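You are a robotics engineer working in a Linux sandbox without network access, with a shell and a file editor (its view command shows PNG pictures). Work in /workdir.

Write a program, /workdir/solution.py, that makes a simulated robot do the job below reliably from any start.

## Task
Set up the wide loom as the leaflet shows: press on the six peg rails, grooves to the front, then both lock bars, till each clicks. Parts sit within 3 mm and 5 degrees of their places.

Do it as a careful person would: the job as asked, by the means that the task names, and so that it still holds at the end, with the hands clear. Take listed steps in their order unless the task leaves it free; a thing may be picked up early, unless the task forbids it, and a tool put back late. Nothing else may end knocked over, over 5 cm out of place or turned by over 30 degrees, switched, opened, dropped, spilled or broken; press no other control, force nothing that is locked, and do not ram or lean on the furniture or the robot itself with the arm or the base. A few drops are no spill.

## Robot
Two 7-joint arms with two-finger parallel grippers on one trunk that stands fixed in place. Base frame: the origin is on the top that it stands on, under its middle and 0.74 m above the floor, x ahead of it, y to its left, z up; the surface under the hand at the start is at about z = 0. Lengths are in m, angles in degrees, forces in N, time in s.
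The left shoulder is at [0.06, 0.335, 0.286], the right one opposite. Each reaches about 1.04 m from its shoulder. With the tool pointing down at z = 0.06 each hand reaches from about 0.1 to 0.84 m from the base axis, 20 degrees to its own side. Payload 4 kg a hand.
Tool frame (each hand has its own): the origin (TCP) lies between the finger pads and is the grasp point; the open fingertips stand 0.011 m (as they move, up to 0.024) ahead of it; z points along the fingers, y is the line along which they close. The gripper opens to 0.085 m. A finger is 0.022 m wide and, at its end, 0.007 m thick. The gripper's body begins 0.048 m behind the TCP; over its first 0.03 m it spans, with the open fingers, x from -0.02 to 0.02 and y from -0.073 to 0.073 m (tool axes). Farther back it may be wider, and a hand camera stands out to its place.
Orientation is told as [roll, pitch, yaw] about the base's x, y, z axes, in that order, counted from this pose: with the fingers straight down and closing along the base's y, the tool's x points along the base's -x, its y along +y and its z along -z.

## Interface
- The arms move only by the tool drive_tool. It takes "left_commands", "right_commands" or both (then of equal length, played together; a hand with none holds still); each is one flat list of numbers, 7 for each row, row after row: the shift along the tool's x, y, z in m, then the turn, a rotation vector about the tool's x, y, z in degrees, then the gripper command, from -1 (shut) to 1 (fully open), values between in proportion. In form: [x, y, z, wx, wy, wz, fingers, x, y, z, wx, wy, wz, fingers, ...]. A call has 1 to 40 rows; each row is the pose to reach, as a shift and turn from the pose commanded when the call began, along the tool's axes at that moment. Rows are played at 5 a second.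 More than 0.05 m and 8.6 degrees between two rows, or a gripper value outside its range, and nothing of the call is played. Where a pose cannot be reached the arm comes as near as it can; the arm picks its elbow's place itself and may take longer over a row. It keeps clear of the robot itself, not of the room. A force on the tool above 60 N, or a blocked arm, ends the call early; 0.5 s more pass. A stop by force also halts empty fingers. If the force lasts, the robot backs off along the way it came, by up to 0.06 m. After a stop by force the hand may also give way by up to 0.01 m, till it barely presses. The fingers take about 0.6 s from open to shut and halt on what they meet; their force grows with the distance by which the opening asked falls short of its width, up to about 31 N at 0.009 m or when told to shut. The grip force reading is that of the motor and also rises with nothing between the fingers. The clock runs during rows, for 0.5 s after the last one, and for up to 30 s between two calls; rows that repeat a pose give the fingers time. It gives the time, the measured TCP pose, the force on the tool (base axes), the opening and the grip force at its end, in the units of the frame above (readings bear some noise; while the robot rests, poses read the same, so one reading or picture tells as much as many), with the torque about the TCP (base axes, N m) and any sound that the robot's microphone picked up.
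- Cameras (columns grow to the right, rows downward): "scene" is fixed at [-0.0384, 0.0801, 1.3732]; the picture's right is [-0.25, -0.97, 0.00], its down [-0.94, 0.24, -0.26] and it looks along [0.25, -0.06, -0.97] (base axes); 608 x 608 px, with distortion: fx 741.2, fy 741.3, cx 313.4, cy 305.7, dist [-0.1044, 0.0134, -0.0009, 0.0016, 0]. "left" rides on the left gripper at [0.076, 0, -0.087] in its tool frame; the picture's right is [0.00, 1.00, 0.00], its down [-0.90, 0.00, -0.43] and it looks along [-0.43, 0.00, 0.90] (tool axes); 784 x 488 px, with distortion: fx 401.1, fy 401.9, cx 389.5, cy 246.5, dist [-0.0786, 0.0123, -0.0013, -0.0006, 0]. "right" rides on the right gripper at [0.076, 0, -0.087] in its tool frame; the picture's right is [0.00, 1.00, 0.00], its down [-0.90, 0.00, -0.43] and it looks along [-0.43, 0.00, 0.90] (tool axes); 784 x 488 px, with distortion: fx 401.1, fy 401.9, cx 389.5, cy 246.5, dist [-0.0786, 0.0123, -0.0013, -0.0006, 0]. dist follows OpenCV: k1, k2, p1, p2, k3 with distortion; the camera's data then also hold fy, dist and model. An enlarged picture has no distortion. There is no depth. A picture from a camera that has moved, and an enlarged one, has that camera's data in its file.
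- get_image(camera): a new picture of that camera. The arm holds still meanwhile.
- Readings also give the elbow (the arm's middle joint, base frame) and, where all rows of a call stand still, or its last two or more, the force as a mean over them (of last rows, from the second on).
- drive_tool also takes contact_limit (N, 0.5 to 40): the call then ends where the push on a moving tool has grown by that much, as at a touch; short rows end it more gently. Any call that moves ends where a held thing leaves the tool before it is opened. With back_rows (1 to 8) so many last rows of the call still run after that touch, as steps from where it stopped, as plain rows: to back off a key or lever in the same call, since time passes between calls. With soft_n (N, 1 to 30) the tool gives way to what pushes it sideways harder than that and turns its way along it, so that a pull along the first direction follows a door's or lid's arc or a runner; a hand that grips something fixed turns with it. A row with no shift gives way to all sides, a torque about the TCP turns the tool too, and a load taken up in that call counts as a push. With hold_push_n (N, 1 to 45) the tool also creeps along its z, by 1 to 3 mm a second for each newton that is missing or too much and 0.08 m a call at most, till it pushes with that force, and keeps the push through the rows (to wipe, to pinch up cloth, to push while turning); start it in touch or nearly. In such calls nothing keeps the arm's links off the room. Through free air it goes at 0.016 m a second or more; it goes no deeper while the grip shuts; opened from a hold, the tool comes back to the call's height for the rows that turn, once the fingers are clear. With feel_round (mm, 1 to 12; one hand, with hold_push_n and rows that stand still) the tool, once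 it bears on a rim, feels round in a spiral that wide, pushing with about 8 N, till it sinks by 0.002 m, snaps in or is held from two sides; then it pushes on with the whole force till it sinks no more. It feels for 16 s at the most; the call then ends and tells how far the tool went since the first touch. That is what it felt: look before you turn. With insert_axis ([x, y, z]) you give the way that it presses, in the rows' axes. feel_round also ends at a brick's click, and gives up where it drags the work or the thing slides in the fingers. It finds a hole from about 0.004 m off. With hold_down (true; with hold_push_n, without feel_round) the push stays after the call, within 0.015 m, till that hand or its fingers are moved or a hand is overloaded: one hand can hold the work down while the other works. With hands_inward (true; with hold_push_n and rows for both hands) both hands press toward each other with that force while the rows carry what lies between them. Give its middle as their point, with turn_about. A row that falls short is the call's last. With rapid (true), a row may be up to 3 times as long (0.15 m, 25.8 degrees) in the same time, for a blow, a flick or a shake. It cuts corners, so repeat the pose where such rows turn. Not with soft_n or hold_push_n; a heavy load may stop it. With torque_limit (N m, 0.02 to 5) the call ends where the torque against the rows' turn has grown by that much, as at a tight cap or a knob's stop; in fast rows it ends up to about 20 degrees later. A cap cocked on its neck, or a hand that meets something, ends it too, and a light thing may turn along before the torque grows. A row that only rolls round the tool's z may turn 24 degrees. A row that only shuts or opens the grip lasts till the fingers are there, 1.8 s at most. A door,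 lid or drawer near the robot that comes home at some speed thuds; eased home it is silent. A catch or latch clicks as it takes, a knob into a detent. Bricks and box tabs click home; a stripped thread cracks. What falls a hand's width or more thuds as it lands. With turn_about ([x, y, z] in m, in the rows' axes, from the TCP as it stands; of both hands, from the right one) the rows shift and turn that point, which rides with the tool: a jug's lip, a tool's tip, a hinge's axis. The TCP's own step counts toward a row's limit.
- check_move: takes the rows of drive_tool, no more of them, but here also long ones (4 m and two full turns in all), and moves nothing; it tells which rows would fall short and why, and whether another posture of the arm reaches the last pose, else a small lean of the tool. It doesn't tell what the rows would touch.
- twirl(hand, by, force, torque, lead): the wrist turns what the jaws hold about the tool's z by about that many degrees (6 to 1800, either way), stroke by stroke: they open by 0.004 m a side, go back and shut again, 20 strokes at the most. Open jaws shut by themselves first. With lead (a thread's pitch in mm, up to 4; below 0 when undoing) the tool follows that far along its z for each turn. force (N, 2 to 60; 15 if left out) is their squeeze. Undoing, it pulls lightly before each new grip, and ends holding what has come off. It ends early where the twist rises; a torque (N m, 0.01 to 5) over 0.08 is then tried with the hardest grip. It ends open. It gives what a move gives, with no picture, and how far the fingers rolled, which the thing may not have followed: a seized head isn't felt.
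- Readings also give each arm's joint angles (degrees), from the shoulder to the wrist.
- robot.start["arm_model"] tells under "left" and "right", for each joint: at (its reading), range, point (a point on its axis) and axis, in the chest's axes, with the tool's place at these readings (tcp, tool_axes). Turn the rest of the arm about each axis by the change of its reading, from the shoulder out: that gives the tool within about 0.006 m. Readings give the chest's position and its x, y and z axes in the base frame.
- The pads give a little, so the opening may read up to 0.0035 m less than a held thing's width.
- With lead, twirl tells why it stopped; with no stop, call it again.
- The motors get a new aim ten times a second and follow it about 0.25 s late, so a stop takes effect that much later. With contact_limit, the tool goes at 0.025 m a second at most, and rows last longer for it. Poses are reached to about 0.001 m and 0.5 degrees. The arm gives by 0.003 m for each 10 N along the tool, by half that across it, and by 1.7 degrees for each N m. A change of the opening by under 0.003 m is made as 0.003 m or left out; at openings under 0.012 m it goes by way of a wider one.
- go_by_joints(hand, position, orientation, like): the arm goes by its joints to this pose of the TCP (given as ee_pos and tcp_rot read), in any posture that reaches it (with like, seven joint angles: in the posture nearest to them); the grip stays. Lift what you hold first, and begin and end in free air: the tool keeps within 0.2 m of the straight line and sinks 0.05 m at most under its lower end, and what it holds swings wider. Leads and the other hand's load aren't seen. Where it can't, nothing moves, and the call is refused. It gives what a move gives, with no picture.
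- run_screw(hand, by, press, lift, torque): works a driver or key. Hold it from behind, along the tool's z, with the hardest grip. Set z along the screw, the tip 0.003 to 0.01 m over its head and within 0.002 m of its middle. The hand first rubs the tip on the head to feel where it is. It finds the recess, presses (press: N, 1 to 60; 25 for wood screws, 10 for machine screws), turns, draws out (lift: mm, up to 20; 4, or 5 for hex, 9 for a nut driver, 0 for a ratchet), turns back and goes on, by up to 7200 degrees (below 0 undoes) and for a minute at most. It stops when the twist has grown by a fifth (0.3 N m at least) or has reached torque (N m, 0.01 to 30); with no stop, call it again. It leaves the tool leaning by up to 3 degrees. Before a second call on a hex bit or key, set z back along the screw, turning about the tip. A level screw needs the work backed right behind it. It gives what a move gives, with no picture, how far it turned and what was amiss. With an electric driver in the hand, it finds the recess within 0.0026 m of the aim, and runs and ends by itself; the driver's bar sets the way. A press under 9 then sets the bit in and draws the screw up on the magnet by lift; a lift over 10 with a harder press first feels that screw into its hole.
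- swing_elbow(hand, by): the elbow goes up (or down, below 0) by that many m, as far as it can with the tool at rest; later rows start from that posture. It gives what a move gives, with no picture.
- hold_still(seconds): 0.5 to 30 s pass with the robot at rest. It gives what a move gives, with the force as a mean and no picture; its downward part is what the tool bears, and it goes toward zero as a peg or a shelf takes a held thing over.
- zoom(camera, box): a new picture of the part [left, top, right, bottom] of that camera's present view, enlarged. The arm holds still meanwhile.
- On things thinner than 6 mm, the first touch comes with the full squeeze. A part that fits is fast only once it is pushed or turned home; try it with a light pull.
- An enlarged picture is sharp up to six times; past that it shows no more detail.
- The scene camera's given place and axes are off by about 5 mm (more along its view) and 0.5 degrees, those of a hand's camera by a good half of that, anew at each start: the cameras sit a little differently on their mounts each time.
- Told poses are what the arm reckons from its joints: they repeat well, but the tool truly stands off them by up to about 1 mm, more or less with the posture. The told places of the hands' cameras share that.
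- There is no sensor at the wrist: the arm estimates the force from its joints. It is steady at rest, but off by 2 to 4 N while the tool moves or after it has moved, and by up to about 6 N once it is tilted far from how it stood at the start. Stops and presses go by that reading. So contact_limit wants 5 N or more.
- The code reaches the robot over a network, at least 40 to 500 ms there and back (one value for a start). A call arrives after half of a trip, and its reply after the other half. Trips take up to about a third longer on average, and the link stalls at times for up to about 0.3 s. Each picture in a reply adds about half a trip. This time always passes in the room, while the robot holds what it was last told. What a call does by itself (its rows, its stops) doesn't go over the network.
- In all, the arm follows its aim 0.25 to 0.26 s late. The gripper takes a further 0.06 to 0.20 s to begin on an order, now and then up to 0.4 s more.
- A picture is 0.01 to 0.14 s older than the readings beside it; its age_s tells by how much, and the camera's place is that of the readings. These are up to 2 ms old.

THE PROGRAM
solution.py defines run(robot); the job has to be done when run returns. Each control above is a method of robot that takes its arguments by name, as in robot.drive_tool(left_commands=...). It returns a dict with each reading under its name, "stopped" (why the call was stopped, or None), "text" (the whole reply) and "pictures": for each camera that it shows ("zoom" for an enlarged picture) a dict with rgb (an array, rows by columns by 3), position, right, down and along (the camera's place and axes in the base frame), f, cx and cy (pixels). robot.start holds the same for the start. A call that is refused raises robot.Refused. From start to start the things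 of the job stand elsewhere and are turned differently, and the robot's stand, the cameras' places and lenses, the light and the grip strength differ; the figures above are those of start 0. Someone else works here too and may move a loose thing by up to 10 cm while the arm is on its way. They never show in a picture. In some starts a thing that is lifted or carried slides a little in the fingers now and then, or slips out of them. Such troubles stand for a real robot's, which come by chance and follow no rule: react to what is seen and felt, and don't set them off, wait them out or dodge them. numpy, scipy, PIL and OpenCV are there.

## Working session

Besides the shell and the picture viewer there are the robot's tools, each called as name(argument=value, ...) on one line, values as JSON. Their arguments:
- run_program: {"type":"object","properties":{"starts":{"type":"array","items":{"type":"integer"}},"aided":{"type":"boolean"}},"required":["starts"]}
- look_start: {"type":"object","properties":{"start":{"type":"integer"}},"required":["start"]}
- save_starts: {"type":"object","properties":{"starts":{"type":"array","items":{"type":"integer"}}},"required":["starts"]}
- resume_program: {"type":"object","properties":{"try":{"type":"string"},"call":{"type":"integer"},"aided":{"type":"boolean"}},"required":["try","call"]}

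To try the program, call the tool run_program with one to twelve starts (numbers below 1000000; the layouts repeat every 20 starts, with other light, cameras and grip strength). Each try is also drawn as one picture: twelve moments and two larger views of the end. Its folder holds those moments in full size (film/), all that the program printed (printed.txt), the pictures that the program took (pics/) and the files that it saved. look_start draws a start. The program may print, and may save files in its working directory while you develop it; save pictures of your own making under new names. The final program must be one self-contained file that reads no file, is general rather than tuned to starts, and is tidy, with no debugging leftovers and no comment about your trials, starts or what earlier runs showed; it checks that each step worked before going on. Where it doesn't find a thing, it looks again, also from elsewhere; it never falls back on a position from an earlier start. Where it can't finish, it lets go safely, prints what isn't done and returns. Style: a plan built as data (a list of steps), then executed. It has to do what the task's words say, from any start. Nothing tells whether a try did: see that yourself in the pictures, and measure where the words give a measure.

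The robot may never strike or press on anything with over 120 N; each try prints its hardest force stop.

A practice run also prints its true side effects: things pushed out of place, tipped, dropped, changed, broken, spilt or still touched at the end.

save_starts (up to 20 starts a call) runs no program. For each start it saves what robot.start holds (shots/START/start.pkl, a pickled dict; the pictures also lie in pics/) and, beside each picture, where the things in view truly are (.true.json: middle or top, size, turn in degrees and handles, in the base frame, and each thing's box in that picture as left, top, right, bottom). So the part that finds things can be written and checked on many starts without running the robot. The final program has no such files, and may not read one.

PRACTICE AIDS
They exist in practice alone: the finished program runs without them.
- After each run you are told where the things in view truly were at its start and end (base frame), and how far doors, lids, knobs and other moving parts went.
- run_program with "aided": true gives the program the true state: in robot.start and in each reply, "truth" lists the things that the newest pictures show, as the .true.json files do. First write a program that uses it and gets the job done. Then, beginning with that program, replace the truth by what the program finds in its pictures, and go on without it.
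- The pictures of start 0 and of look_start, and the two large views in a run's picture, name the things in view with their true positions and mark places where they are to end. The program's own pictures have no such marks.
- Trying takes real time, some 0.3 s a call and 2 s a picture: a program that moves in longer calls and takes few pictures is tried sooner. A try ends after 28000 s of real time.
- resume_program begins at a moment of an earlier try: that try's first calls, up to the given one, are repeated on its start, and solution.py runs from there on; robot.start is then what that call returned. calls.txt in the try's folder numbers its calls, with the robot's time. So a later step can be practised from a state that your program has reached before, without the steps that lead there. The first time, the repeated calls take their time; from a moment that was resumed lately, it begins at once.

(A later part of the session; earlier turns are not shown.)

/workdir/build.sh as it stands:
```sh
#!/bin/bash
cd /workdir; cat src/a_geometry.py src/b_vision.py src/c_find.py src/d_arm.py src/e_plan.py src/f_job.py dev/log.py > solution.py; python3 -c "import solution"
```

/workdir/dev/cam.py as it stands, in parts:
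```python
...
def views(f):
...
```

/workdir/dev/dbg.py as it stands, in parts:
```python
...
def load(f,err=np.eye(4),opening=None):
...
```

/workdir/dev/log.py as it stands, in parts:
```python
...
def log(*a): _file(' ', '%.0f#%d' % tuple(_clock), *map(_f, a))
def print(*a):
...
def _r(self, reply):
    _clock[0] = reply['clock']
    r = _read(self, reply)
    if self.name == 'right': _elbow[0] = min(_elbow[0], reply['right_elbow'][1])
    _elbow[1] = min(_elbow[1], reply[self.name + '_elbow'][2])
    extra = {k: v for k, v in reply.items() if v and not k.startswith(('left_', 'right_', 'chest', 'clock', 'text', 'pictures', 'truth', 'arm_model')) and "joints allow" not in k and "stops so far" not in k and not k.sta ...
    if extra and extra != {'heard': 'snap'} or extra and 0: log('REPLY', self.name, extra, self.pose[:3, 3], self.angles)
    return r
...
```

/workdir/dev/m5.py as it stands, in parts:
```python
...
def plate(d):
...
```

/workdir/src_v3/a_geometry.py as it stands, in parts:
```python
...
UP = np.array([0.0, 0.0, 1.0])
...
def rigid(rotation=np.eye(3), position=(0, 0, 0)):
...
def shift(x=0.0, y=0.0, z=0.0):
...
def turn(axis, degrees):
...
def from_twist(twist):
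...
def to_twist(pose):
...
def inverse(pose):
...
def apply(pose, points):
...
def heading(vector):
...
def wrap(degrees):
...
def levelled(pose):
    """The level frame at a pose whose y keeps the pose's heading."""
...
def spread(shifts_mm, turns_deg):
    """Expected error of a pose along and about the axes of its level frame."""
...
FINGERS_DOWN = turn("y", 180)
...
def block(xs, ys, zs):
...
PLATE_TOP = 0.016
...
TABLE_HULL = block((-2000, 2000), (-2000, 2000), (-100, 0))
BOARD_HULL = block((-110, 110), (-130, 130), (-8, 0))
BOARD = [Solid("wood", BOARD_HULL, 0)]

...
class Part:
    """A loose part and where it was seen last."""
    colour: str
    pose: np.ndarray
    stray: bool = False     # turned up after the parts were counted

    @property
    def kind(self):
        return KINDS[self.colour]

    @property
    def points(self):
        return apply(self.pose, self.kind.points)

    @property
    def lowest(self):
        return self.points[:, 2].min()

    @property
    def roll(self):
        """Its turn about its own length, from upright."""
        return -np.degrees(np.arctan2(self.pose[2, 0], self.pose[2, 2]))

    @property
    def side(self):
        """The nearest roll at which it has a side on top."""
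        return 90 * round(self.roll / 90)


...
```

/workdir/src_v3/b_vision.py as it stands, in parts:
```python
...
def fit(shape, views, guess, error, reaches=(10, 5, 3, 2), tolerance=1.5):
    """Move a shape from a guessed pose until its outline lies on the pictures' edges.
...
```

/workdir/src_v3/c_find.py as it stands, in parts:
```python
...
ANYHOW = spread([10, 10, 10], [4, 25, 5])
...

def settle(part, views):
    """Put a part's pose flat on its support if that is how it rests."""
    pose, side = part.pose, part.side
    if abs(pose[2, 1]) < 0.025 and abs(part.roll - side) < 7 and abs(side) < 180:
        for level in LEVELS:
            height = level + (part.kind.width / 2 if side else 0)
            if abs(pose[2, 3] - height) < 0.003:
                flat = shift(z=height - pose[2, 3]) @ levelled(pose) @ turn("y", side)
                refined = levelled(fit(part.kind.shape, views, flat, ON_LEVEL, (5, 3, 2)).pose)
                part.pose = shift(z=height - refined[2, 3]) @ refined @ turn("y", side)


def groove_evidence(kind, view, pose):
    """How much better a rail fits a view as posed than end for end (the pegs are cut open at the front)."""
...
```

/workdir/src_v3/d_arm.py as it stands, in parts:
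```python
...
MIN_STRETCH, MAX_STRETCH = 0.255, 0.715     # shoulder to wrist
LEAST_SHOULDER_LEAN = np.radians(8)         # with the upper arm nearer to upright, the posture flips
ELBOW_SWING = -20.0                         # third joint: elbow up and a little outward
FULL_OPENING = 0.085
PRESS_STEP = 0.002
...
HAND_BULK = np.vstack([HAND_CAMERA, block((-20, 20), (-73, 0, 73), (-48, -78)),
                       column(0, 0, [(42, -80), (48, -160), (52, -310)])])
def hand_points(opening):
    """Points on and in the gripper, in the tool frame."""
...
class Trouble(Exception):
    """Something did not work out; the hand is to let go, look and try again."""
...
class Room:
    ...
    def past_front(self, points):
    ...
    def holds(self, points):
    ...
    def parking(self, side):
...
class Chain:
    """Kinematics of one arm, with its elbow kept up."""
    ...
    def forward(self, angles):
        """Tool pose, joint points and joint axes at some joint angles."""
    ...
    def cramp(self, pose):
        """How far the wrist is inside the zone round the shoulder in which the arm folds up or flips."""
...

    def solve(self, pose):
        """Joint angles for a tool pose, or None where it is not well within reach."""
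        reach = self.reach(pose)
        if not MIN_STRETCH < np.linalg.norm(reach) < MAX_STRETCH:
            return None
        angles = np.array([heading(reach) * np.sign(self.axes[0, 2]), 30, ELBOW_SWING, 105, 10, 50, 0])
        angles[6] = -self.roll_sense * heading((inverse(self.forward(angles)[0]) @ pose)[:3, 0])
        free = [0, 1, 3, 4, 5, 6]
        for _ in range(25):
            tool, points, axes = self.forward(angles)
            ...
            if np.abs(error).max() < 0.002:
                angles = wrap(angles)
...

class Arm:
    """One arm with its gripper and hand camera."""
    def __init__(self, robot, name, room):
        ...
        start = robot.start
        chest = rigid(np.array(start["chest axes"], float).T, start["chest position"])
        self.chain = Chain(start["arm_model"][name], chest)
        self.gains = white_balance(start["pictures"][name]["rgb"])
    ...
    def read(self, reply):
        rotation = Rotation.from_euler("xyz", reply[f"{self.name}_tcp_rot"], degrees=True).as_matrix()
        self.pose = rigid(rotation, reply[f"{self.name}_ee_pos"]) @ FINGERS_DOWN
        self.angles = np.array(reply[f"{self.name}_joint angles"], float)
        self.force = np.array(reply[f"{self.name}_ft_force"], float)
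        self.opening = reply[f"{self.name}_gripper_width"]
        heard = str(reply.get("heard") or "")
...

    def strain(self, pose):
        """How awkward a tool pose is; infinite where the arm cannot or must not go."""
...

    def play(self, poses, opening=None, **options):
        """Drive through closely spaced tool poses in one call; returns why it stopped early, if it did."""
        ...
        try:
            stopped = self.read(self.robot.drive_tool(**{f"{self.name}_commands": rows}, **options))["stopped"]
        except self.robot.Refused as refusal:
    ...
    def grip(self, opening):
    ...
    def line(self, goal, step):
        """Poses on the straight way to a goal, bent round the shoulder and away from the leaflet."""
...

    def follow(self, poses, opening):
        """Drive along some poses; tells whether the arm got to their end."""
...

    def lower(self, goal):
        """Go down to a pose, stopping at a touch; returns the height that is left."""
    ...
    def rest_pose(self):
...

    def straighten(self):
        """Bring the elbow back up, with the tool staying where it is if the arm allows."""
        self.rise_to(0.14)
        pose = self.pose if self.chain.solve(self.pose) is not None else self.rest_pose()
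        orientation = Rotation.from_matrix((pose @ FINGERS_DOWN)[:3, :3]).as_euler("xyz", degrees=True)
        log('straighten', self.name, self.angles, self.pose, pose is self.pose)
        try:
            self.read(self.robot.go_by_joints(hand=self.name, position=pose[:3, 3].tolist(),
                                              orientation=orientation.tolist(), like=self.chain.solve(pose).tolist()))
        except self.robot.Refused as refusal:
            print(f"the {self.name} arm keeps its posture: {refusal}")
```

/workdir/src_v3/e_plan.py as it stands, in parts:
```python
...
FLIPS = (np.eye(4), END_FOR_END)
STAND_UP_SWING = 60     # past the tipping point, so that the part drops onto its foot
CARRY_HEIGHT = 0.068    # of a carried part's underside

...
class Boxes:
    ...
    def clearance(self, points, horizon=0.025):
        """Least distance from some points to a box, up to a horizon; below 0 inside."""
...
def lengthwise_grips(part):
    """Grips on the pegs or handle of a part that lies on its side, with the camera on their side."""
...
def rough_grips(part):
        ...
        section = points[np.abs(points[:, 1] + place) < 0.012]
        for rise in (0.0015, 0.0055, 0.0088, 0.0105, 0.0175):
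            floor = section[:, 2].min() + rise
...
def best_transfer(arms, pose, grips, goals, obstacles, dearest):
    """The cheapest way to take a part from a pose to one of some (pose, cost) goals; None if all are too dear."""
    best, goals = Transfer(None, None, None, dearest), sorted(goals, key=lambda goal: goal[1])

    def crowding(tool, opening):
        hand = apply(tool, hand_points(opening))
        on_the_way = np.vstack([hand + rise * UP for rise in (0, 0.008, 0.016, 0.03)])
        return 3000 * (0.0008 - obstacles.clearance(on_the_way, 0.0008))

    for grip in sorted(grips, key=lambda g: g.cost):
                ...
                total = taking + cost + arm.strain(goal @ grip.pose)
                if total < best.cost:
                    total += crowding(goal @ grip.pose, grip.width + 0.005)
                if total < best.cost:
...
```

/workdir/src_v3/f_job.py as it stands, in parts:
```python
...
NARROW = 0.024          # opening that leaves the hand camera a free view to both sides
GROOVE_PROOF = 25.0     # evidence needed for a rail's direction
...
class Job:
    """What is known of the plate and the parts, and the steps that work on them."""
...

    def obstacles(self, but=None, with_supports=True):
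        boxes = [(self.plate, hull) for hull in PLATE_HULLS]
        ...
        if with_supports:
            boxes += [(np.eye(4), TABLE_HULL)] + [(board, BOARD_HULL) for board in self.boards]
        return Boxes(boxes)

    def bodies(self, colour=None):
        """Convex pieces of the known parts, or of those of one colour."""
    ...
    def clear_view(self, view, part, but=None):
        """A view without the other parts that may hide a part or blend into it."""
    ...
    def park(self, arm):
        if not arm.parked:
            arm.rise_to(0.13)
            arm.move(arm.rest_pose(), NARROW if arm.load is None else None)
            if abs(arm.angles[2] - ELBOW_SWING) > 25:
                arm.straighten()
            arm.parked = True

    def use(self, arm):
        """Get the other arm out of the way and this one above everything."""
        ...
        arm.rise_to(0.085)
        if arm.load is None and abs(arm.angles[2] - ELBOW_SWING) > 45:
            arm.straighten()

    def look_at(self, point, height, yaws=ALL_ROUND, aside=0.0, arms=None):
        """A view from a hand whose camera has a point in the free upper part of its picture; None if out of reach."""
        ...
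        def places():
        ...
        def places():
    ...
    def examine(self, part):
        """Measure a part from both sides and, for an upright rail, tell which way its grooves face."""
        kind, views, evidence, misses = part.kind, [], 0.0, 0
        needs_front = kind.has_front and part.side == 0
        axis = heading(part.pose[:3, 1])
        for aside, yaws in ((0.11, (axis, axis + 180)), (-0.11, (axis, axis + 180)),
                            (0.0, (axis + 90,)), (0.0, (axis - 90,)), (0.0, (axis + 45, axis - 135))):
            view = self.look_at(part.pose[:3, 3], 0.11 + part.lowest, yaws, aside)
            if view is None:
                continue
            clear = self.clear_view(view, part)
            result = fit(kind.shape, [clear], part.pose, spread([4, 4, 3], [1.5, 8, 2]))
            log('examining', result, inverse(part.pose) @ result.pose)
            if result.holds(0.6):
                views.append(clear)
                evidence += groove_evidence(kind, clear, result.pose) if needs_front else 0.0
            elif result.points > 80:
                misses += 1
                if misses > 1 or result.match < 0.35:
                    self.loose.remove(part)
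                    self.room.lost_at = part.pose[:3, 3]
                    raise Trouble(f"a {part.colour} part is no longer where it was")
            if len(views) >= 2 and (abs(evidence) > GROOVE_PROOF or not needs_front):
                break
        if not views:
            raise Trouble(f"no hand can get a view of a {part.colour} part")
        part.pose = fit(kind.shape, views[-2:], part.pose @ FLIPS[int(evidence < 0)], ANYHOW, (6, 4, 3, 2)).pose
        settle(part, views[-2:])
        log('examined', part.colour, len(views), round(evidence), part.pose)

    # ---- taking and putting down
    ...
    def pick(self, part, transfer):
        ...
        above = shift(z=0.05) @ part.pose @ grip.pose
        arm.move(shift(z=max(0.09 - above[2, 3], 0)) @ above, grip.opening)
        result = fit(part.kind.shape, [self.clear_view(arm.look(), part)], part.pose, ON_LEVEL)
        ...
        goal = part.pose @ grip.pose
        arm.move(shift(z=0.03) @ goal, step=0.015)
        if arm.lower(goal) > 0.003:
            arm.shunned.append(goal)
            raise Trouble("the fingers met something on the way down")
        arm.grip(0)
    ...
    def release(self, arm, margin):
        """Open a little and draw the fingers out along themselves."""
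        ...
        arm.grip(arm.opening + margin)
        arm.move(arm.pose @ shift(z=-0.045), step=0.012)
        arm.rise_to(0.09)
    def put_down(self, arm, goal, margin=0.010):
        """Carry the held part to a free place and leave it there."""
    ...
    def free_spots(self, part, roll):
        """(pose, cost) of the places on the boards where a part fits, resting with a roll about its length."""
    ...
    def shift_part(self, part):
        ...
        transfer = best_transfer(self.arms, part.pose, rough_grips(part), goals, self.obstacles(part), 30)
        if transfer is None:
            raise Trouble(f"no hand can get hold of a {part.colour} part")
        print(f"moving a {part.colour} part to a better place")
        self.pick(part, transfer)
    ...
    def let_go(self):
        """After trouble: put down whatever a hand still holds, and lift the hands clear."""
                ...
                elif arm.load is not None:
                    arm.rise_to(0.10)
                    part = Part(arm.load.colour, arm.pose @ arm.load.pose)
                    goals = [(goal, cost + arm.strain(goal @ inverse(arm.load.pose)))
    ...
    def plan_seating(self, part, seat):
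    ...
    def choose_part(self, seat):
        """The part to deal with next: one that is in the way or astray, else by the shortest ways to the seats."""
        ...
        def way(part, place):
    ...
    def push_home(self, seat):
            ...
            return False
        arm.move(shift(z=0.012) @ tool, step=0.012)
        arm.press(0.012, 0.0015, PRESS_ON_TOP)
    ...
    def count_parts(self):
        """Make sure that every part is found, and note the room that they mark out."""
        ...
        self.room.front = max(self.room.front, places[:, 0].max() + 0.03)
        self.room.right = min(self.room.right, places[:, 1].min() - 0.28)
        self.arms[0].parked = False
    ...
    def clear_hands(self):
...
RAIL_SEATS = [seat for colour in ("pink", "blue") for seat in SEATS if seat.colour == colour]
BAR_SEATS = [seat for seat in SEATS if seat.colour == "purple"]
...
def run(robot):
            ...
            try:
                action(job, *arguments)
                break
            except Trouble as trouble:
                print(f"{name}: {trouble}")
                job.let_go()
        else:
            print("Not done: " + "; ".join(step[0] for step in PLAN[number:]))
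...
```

View /workdir/v/a.png

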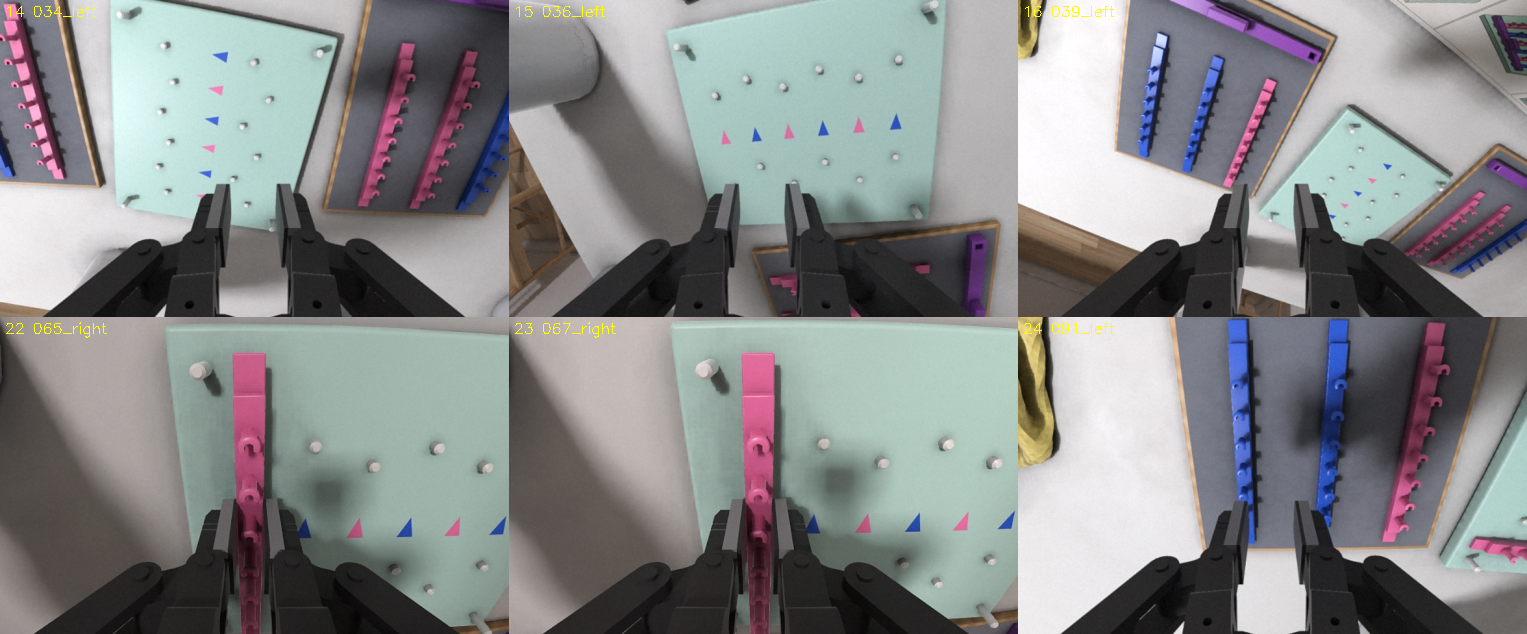

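```bash
cd /workdir && python3 - <<'E'
import re
def sub(path, old, new, count=1):
    s = open(path).read()
    assert s.count(old) >= 1, (path, old)
    assert count != 1 or s.count(old) == 1, (path, old, s.count(old))
    open(path, 'w').write(s.replace(old, new))
def between(path, start, end, new):
    s = open(path).read()
    i = s.index(start); j = s.index(end, i) if end else len(s)
    open(path, 'w').write(s[:i] + new + s[j:])
D='src/d_arm.py'
sub(D, 'ELBOW_SWING = -20.0                         # third joint: elbow up and a little outward\n',
 'MOST_SWING = 60.0                           # of the third joint, which reads 0 with the elbow at its top\nARM_RADIUS = 0.08\nTRUNK_FRONT = 0.15\n')
between(D, '    def solve(self, pose):', 'class Arm:', '''    def correction(self, angles, pose, free=1.0):
        """The least change of the free joints that leads toward a tool pose."""
        tool, points, axes = self.forward(angles)
        error = np.r_[pose[:3, 3] - tool[:3, 3], to_twist(pose @ inverse(tool))[3:]]
        slopes = np.c_[np.cross(axes, tool[:3, 3] - points), axes].T * free
        step = np.degrees(slopes.T @ np.linalg.solve(slopes @ slopes.T + 1e-5 * np.eye(6), error))
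        return step / max(1.0, np.abs(step).max() / 25)

    def solve(self, pose):
        """Joint angles for a tool pose with the elbow at its top, or None."""
        reach = self.reach(pose)
        if not MIN_STRETCH < np.linalg.norm(reach) < MAX_STRETCH:
            return None
        angles = np.array([heading(reach) * np.sign(self.axes[0, 2]), 30, 0, 105, 0, 50, 0])
        angles[6] = -self.roll_sense * heading((inverse(self.forward(angles)[0]) @ pose)[:3, 0])
        for _ in range(25):
            step = self.correction(angles, pose, np.arange(7) != 2)
            angles = wrap(angles + step)
            if np.abs(step).max() < 0.1:
                if abs(angles[4]) > 110:
                    angles[4:] = wrap(angles[4:] * [1, -1, 1] + [180, 0, 180])
                return angles
        return None


''')
between(D, '    def strain(self, pose):', '    def play(', '''    def margins(self, angles):
        """By how much a posture keeps off the joints' ends, a far swing of the elbow, the side wall and the trunk."""
        elbow, wrist = self.chain.forward(angles)[1][[3, 5]]
        low, high = self.chain.limits.T
        return np.r_[angles - low - 3, high - 3 - angles, MOST_SWING - abs(angles[2]),
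                     min(elbow[1], wrist[1]) - ARM_RADIUS - self.room.right, wrist[0] - TRUNK_FRONT]

    def posture(self, pose):
        """Joint angles for a tool pose; None where the arm cannot or must not go."""
        near_other = np.linalg.norm(pose[:2, 3] - self.room.parking(-self.side)[:2]) < 0.24
        angles = self.chain.solve(pose) if self.room.holds(apply(pose, HAND_BULK)) and not near_other else None
        return angles if angles is not None and abs(angles[5]) > 10 and self.margins(angles).min() > 0 else None

    def strain(self, pose):
        """How awkward a tool pose is; infinite where there is no posture for it."""
        angles = self.posture(pose)
        if angles is None:
            return np.inf
        stretch, bend = np.linalg.norm(self.chain.reach(pose)), abs(angles[5])
        offs = (to_twist(inverse(pose) @ other) / spread([30, 30, 80], [20, 20, 20]) for other in self.shunned)
        return (3 * (angles[6] / 170) ** 6 + 40 * max(0.275 - stretch, 0) + 10 * max(stretch - 0.6, 0)
                + 0.05 * max(22 - bend, 0) + 0.05 * max(bend - 100, 0) + 0.7 * (angles[5] < 0)
                + 60 * self.chain.cramp(pose) + sum(2.5 * np.exp(-off @ off) for off in offs))

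    def safe_part(self, poses):
        """The first of some poses, as far as the elbow and the joints stay in bounds.

        The robot reaches each pose by the least change of its joints, so its elbow wanders on the way.
        """
        angles, least = self.angles, np.minimum(self.margins(self.angles), 0)
        for count, pose in enumerate(poses):
            for _ in range(3):
                angles = angles + self.chain.correction(angles, pose)
            if (self.margins(angles) < least).any():
                return poses[:count]
        return poses

    def goes_in_one(self, start, goal):
        """Whether the way between two poses needs no halt to bring the elbow back."""
        stand_in = copy.copy(self)
        stand_in.pose, stand_in.angles = start, self.posture(start)
        if stand_in.angles is None:
            return False
        poses = stand_in.line(goal, 0.05)
        return len(stand_in.safe_part(poses)) == len(poses)

''')
between(D, '    def follow(self, poses, opening):', '    def lower(self, goal):', '''    def follow(self, poses, opening=None):
        """Drive along some poses; tells whether the arm got to their end."""
        stopped = self.play([*poses, poses[-1]], opening)
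        if stopped:
            self.shunned.append(poses[-1])
            raise Trouble(f"the {self.name} arm was {stopped}")
        off = to_twist(inverse(self.pose) @ poses[-1])
        return np.linalg.norm(off[:3]) < 0.006 and np.linalg.norm(off[3:]) < 0.05

    def move(self, goal, opening=None):
        """Go to a pose in short legs, bringing the elbow back wherever the posture would leave its bounds."""
        for _ in range(4):
            poses = self.line(goal, 0.035)
            while (leg := self.safe_part(poses[:14])) and self.follow(leg, opening):
                poses = poses[len(leg):]
            if not poses:
                return
            self.straighten()
        self.shunned.append(goal)
        raise Trouble(f"the {self.name} arm fell short")

    def slide(self, goal, step=0.015):
        """A short, straight move close to things."""
        self.follow(self.line(goal, step))

    def rise_to(self, height, step=0.025):
        if self.pose[2, 3] < height - 0.003:
            self.slide(shift(z=height - self.pose[2, 3]) @ self.pose, step)

''')
between(D, '    def straighten(self):', None, '''    def straighten(self):
        """Bring the elbow back to its top, with the tool staying about where it is if the arm allows."""
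        self.rise_to(0.14)
        for height in (self.pose[2, 3], 0.26):
            self.rise_to(height)
            pose = shift(x=-max(self.room.past_front(apply(self.pose, HAND_BULK)) + 0.02, 0)) @ self.pose
            angles = self.posture(pose)
            if angles is not None and np.abs(angles - self.angles).max() < 100:
                break
        else:
            pose = self.rest_pose()
        orientation = Rotation.from_matrix((pose @ FINGERS_DOWN)[:3, :3]).as_euler("xyz", degrees=True)
        log('straighten', self.name, self.angles, self.pose, pose, self.load is not None)
        try:
            self.read(self.robot.go_by_joints(hand=self.name, position=pose[:3, 3].tolist(),
                                              orientation=orientation.tolist(), like=self.chain.solve(pose).tolist()))
        except self.robot.Refused as refusal:
            print(f"the {self.name} arm keeps its posture: {refusal}")

    def settle_at(self, goal, opening=None):
        """Go to a pose and arrive with the elbow near its top."""
        self.move(goal, opening)
        if abs(self.angles[2]) > 25:
            self.straighten()
            self.move(goal)
''')

P='src/e_plan.py'
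sub(P, 'CARRY_HEIGHT = 0.068    # of a carried part\'s underside', 'CARRY_HEIGHT = 0.105    # of a carried part\'s underside: its ends clear the loom even if it tips in the fingers')
sub(P, '(0.0015, 0.0055, 0.0088, 0.0105, 0.0175)', '(0.0015, 0.0055, 0.0088, 0.0105, 0.0135, 0.0175)')
sub(P, '''        hand = apply(tool, hand_points(opening))
        on_the_way = np.vstack([hand + rise * UP for rise in (0, 0.008, 0.016, 0.03)])
        return 3000 * (0.0008 - obstacles.clearance(on_the_way, 0.0008))
''', '''        hand = apply(tool, np.vstack([hand_points(opening), hand_points(opening + 0.003)]))
        gap = obstacles.clearance(np.vstack([hand + rise * UP for rise in (0, 0.008, 0.016, 0.03)]), 0.0008)
        return 3000 * (0.0008 - gap) + 8000 * max(-gap, 0)
''')
sub(P, '''                if total < best.cost:
                    best = Transfer''', '''                if total < best.cost and not arm.goes_in_one(lifted @ start, lifted @ goal @ grip.pose):
                    total += 2.5
                if total < best.cost:
                    best = Transfer''')
sub(P, '''key=lambda goal: goal[1])

''', '''key=lambda goal: goal[1])
    lifted = shift(z=CARRY_HEIGHT - PLATE_TOP)

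''')

A='src/a_geometry.py'
sub(A, '''    stray: bool = False     # turned up after the parts were counted
''', '''    stray: bool = False     # turned up after the parts were counted
    snag: float = None      # height at which the fingers met something beside it
''')

C='src/c_find.py'
sub(C, '''def settle(part, views):''', '''def refit(part, views):
    """The best fit of a part near its place, starting from how it was seen and from lying flat on each level."""
    middle = apply(part.pose, [0, 0, 0.006])
    guesses = [shift(*middle[:2], level + 0.006) @ rigid(levelled(part.pose)[:3, :3]) @ turn("y", roll) @ shift(z=-0.006)
               for level in LEVELS for roll in (0, 90, -90)]
    results = [fit(part.kind.shape, views, guess, ANYHOW, (12, 8, 5, 3, 2)) for guess in [part.pose] + guesses]
    return min(results, key=lambda result: result.misfit + 0.1 * (result.pose[2, 2] < 0.95))


def settle(part, views):''')

J='src/f_job.py'
sub(J, '''            boxes += [(np.eye(4), TABLE_HULL)] + [(board, BOARD_HULL) for board in self.boards]
''', '''            boxes += [(np.eye(4), TABLE_HULL)] + [(board, BOARD_HULL) for board in self.boards]
            if but.snag is not None:
                boxes.append((shift(z=but.snag - but.pose[2, 3]) @ levelled(but.pose), SNAG_HULL))
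''')
sub(J, 'def obstacles(self, but=None, with_supports=True):', 'def obstacles(self, but, with_supports=True):')
sub(A, 'BOARD = [Solid', 'SNAG_HULL = block((-25, 25), (-100, 100), (-50, 0))\nBOARD = [Solid')
sub(J, '''            arm.move(arm.rest_pose(), NARROW if arm.load is None else None)
            if abs(arm.angles[2] - ELBOW_SWING) > 25:
                arm.straighten()
''', '''            arm.settle_at(arm.rest_pose(), NARROW if arm.load is None else None)
''')
sub(J, '''        if arm.load is None and abs(arm.angles[2] - ELBOW_SWING) > 45:
            arm.straighten()
''', '')
between(J, '        kind, views, evidence, misses = part.kind', "        log('examined'", '''        kind, views, evidence, misses = part.kind, [], 0.0, 0
        axis = heading(part.pose[:3, 1])
        for aside, yaws in ((0.11, (axis, axis + 180)), (-0.11, (axis, axis + 180)),
                            (0.0, (axis + 90,)), (0.0, (axis - 90,)), (0.0, (axis + 45, axis - 135))):
            view = self.look_at(part.pose[:3, 3], 0.11 + max(part.lowest, LEVELS[1]), yaws, aside)
            if view is None:
                continue
            view = self.clear_view(view, part)
            result = refit(part, views[-1:] + [view])
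            log('examining', result, inverse(part.pose) @ result.pose)
            if result.holds(0.6):
                views.append(view)
                part.pose = result.pose
            elif result.points > 80:
                misses += 1
                if misses > 1 or result.match < 0.35:
                    self.loose.remove(part)
                    self.room.lost_at = part.pose[:3, 3]
                    raise Trouble(f"a {part.colour} part is no longer where it was")
            needs_front = kind.has_front and part.side == 0
            evidence = sum(groove_evidence(kind, view, part.pose) for view in views if needs_front)
            if len(views) >= 2 and (abs(evidence) > GROOVE_PROOF or not needs_front):
                break
        if not views:
            raise Trouble(f"no hand can get a view of a {part.colour} part")
        part.pose = fit(kind.shape, views[-2:], part.pose @ FLIPS[int(evidence < 0)], ANYHOW, (4, 3, 2)).pose
        settle(part, views[-2:])
''')
sub(J, 'arm.move(shift(z=max(0.09 - above[2, 3], 0)) @ above, grip.opening)', 'arm.settle_at(shift(z=max(0.09 - above[2, 3], 0)) @ above, grip.opening)')
sub(J, '''        arm.move(shift(z=0.03) @ goal, step=0.015)
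        if arm.lower(goal) > 0.003:
            arm.shunned.append(goal)
''', '''        arm.slide(shift(z=0.03) @ goal)
        if arm.lower(goal) > 0.003:
            part.snag = apply(arm.pose, hand_points(grip.opening))[:, 2].min()
''')
sub(J, 'arm.move(arm.pose @ shift(z=-0.045), step=0.012)', 'arm.slide(arm.pose @ shift(z=-0.045), 0.012)')
sub(J, 'arm.move(shift(z=0.012) @ tool, step=0.012)', 'arm.slide(shift(z=0.012) @ tool, 0.012)')
sub(J, '''        if transfer is None:
            raise Trouble(f"no hand can get hold''', '''        if transfer is None:
            part.snag = None
            raise Trouble(f"no hand can get hold''')
sub(J, 'places[:, 1].min() - 0.28)', 'places[places[:, 1] < self.plate[1, 3], 1].mean() - 0.36)')
sub(J, '''                    arm.rise_to(0.10)
                    part = Part''', '''                    arm.rise_to(0.13)
                    part = Part''')
sub(J, '''                job.let_go()
        else:''', '''                job.let_go()
        else:''')
sub(J, '''                action(job, *arguments)
                break
''', '''                action(job, *arguments)
                for arm in job.arms:
                    arm.shunned.clear()
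                break
''')
sub('dev/log.py', '''and "joints allow" not in k''', '''and "hardest" not in k and "joints allow" not in k''')
sub('dev/log.py', '''    if self.name == 'right': _elbow''', '''    if 'hardest' in reply['text'] and not _elbow[2:]: _elbow.append('HARD'); log('HARD', reply['text'][-300:])
    if self.name == 'right': _elbow''')
E
./build.sh; grep -n "ELBOW_SWING\|step=" src/*.py; python3 --version
```

```text
src/d_arm.py:265:    def slide(self, goal, step=0.015):
src/d_arm.py:269:    def rise_to(self, height, step=0.025):
src/f_job.py:267:        arm.rise_to(arm.pose[2, 3] + max(CARRY_HEIGHT - part.lowest, 0.04), step=0.015)
src/f_job.py:490:                arm.rise_to(arm.pose[2, 3] + arm.load.kind.hover, step=0.004)
Python 3.13.15
```

```bash
cd /workdir && cat dev/t5.py | head -70; head -c 1500 dev/t4.py
```

```text
from dbg import *
ims=[]
for st in (0,1,3):
    fs=pics(f'007_start{st}'); T=json.load(open(f'shots/{st}/pics/000_scene.true.json'))['things']
    for name,idx in (('right',(9,10)),('left',(16,17))):
        b=[t for t in T if t['name']==name+' rail board'][0]
        true=shift(*b['centre'][:2],.008)@turn('z',b['yaw'])
        vs=[load(fs[i],opening=0.024) for i in idx]
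        for dx,dy,da in ((0,0,0),(.02,0,0),(0,-.03,0),(.02,.02,5),(-.03,.03,-8),(.04,0,0)):
            r=fit(BOARD,vs,true@shift(dx,dy)@turn('z',da),spread([30,30,.5],[.2,.2,6]),(40,40,20,10,5,3))
            print(st,name,fs[idx[0]][-13:],F(r),F(inverse(true)@r.pose))
        ims.append(overlay(vs[0],[(BOARD,r.pose)],S=1))
cv2.imwrite('v/a.png',np.vstack([np.hstack(ims[k:k+2]) for k in range(0,6,2)]))
from dbg import *
import pickle
S=pickle.load(open('shots/1/start.pkl','rb'))
class R: start=S
a=Arm(R,'left',Room()); c=a.chain
print(c.limits.tolist(), c.shoulder, c.wrist)
print(np.linalg.norm(c.points[3]-c.points[1]), np.linalg.norm(c.points[5]-c.points[3]))
for z in (.033,.06,.093,.12,.16,.2,.24,.27):
    row=[]
    for r in (.18,.2,.22,.24,.26,.28,.3,.33,.36,.4):
        q=c.solve(pointing_down((c.shoulder[0]+r,c.shoulder[1],z),180)); row.append('   -' if q is None else '%4.0f'%q[1])
    print(z,*row)
for st in range(20):
    S=pickle.load(open(f'shots/{st}/start.pkl','rb'))
    T=json.load(open(f'shots/{st}/pics/000_scene.true.json'))['things']
    out=[]
    for b in T:
        if 'board' in b['name']:
            B=shift(*b['centre'])@turn('z',b['yaw'])
            for t in T:
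                l=apply(inverse(B),t['centre'])
                if ('rail' in t['name'] or 'bar' in t['name']) and 'board' not in t['name'] and abs(l[0])<.13 and abs(l[1])<.15: out.append('%s(%.0f,%.0f,%.0f)'%(t['name'][:2],l[0]*1e3,l[1]*1e3,wrap(t['yaw']-b['yaw'])))
            out.append('| %s'%b['size'][:2])
    print(st,[round(float(x),3) for x in S['chest position']],*out)
    if st%5==0:
      for cam in ('left','right'):
        p=S['pictures'][cam]; g=white_balance(p['rgb']); im=cv2.GaussianBlur((p['rgb']*g).astype(np.float32),(0,0),.7)
        r,gg,b=cv2.split(im); t=r+gg+b+30; R_=(r-gg)/t; B=(b-gg)/t; h=np.degrees(np.arctan2(B,R_))%360; ch=np.hypot(R_,B)
        m=(h>280)&(h<345)&(ch>
```

```bash
cd /workdir && cat > dev/plan.py <<'E'
"""Offline: kinematic stand-in for the robot; plays every transfer from the true layout."""
from dbg import *
import pickle, time, solution
solution._quiet = True
class Fake:
    class Refused(Exception): pass
    def __init__(s, st):
        s.start = S = pickle.load(open(f'shots/{st}/start.pkl','rb'))
        chest = rigid(np.array(S['chest axes'],float).T, S['chest position'])
        s.ch = {n: Chain(S['arm_model'][n], chest) for n in ('left','right')}
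        s.q = {n: np.array(S[n+'_joint angles'],float) for n in s.ch}
        s.ey = 9; s.nj = 0; s.njl = 0; s.short = 0; s.calls=0
    def reply(s):
        r = dict(clock=0, text='', stopped=None)
        for n,c in s.ch.items():
            p,j,_ = c.forward(s.q[n])
            r.update({n+'_ee_pos':p[:3,3], n+'_tcp_rot':Rotation.from_matrix((p@FINGERS_DOWN)[:3,:3]).as_euler('xyz',degrees=True), n+'_joint angles':s.q[n].copy(), n+'_ft_force':[0,0,0], n+'_gripper_width':0.012, n+'_elbow':j[3]})
        return r
    def drive_tool(s, **k):
        s.calls+=1
        n = 'left' if 'left_commands' in k else 'right'; c = s.ch[n]
        rows = np.reshape(k[n+'_commands'],(-1,7)); p0 = c.forward(s.q[n])[0]
        assert len(rows) <= 40
        last = np.eye(4)
        for r in rows:
            t = from_twist(np.r_[r[:3], np.radians(r[3:6])]); d = to_twist(inverse(last)@t); last = t
            assert np.linalg.norm(d[:3]) < .05 and np.degrees(np.linalg.norm(d[3:])) < 8.6, d
            for _ in range(5):
                q = s.q[n] + c.correction(s.q[n], p0@t); s.q[n] = np.clip(q, *c.limits.T)
            s.short += np.abs(q-s.q[n]).max() > .1
            if n == 'right': s.ey = min(s.ey, *c.forward(s.q[n])[1][[3,5],1])
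        return s.reply()
    def go_by_joints(s, hand, position, orientation, like):
        s.nj += 1; s.njl += any(a.load is not None for a in s.job.arms); s.q[hand] = np.array(like); return s.reply()
def setup(st):
    rob = Fake(st); job = rob.job = Job(rob)
    for a in job.arms: a.read(rob.reply())
    T = json.load(open(f'shots/{st}/pics/000_scene.true.json'))['things']
    for t in T:
        if 'size' not in t: continue
        fr = shift(*t['centre'][:2]) @ turn('z', t['yaw'])
        if 'plate' in t['name']: job.plate = shift(z=PLATE_TOP) @ fr
        elif 'board' in t['name']: job.boards.append(shift(z=.008) @ fr)
        elif 'bar' in t['name']: job.loose.append(Part('purple', shift(z=.008) @ fr @ turn('z', 90)))
        elif 'rail' in t['name']:
            job.loose.append(Part(t['name'][:4], shift(z=.008) @ fr @ (shift(-SIDE*.0115, 0, .006) @ turn('y', SIDE*90) if t['tilt'] else np.eye(4))))
    job.count_parts()
    return rob, job
if __name__ == '__main__':
  for st in map(int, sys.argv[1:]) if sys.argv[1:] else range(20):
    for SIDE in (1,-1):
        rob, job = setup(st); out = []; t0 = time.time()
        if SIDE < 0 and all(p.side == 0 for p in job.loose): continue
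        try:
          for seat in RAIL_SEATS + BAR_SEATS:
            part = job.choose_part(seat)
            if part.side:
                goals = job.free_spots(part, np.sign(part.side) * (90 - STAND_UP_SWING))
                tr = best_transfer(job.arms, part.pose, lengthwise_grips(part), goals, job.obstacles(part), 8)
                arm = tr.arm; job.use(arm); arm.settle_at(shift(z=.06) @ part.pose @ tr.grip.pose); arm.slide(part.pose @ tr.grip.pose)
                arm.load = Part(part.colour, inverse(tr.grip.pose)); arm.rise_to(.127); job.put_down(arm, tr.goal)
                out.append('UP(%s %.1f %s->%s q%s)' % (arm.name[0], tr.cost, F(part.pose), F(tr.goal), arm.angles.round().astype(int).tolist()))
                part.pose = levelled(tr.goal); part.pose[2,3] = .008
            tr = job.plan_seating(part, seat)
            if tr is None: out.append('NONE'); job.loose.remove(part); job.seated.append(seat); continue
            arm = tr.arm; job.use(arm); arm.settle_at(shift(z=.06) @ part.pose @ tr.grip.pose); arm.slide(part.pose @ tr.grip.pose)
            arm.load = Part(part.colour, inverse(tr.grip.pose)); arm.rise_to(.13)
            arm.move(shift(z=CARRY_HEIGHT - tr.goal[2, 3]) @ tr.goal @ tr.grip.pose); arm.lower(tr.goal @ tr.grip.pose); job.release(arm, .006)
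            job.loose.remove(part); job.seated.append(seat); out.append('%s%.1f' % (arm.name[0], tr.cost))
          job.clear_hands()
        except Trouble as e: out.append('TROUBLE %s' % e)
        sys.stdout.write('%d right %.2f ey %.2f joints %d/%d short %d t%.0f %s\n' % (st, job.room.right, rob.ey, rob.nj, rob.njl, rob.short, time.time()-t0, ' '.join(out)))
E
python3 dev/plan.py
```

```text
Traceback (most recent call last):
  File "/workdir/dev/plan.py", line 52, in <module>
    rob, job = setup(st); out = []; t0 = time.time()
               ~~~~~^^^^
  File "/workdir/dev/plan.py", line 37, in setup
    for a in job.arms: a.read(rob.reply())
                       ~~~~~~^^^^^^^^^^^^^
  File "/workdir/solution.py", line 1645, in _r
    extra = {k: v for k, v in reply.items() if v and not k.startswith(('left_', 'right_', 'chest', 'clock', 'text', 'pictures', 'truth', 'arm_model')) and "hardest" not in k and "joints allow" not in k and "stops so far" not in k and not k.startswith("stopped in")}
                                               ^
ValueError: The truth value of an array with more than one element is ambiguous. Use a.any() or a.all()
```

```bash
cd /workdir && sed -i "s/if v and not k.startswith((\(.*\))) and \"hardest\"/if not k.startswith((\1)) and v and \"hardest\"/" dev/log.py && ./build.sh && python3 dev/plan.py
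```

```text
0 right -0.64 ey -0.51 joints 6/1 short 0 t3 r0.3 r0.4 UP(l 3.2 <332.0 -281.7 14.0|y-100.0 p0.0 r90.0>-><329.9 -221.2 11.0|y-91.0 p0.0 r30.0> q[49, 50, 4, 127, 48, -60, -5]) l0.6 l0.6 l0.6 r0.8 l1.4 r1.4
0 right -0.65 ey -0.52 joints 4/4 short 0 t1 r0.3 r0.4 TROUBLE the left arm fell short
1 right -0.62 ey -0.49 joints 5/0 short 0 t2 r0.3 l0.5 l0.8 l1.0 l1.0 r0.9 r4.3 r1.2
2 right -0.64 ey -0.51 joints 6/2 short 9 t3 r0.3 r0.5 r0.6 l0.8 l0.6 UP(r 5.1 <307.2 -352.5 14.0|y91.0 p0.0 r90.0>-><318.3 169.3 11.0|y93.0 p0.0 r30.0> q[35, 50, 3, 123, -115, 59, 171]) r0.6 r1.2 l1.4
2 right -0.64 ey -0.51 joints 10/0 short 0 t4 r0.3 r0.5 r0.6 l0.8 l0.6 UP(r 4.6 <306.8 -329.5 14.0|y91.0 p0.0 r-90.0>-><316.9 -213.3 11.0|y91.0 p0.0 r-30.0> q[76, 61, 32, 94, 11, 78, -142]) l0.8 r1.4 l1.4
3 right -0.61 ey -0.48 joints 7/0 short 0 t2 r0.3 l0.5 l0.6 l1.0 l0.8 r0.9 l1.4 r1.4Traceback (most recent call last):
  File "/workdir/dev/plan.py", line 60, in <module>
    arm = tr.arm; job.use(arm); arm.settle_at(shift(z=.06) @ part.pose @ tr.grip.pose); arm.slide(part.pose @ tr.grip.pose)
          ^^^^^^
AttributeError: 'NoneType' object has no attribute 'arm'
```

```bash
cd /workdir && cat > dev/t8.py <<'E'
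import plan
from plan import *
def A(q): return 'None' if q is None else str(q.round().astype(int).tolist())
for st in map(int, sys.argv[1:]):
  for plan.SIDE in (1,-1):
    rob, job = setup(st)
    part = [p for p in job.loose if p.side][0]
    print('==', st, part.colour, F(part.pose), job.room.right, job.room.front)
    goals = job.free_spots(part, np.sign(part.side) * (90 - STAND_UP_SWING))
    grip = list(lengthwise_grips(part))[0]
    seen=set()
    for arm in job.arms:
        s = part.pose @ grip.pose
        print(arm.name, 'start', A(arm.chain.solve(s)), '%.1f' % arm.strain(s))
        for g,c in sorted(goals,key=lambda g:g[1]):
            key=(arm.name, round(g[1,3]/.06), g[0,1]>0)
            if key in seen: continue
            seen.add(key); t = g@grip.pose; L=shift(z=.089)
            print('   ', F(g), '%.1f'%c, A(arm.chain.solve(t)), '%.1f' % arm.strain(t), '%.1f' % arm.strain(L@t), arm.goes_in_one(L@s, L@t))
E
python3 dev/t8.py 4 0
```

```text
(no output)
```

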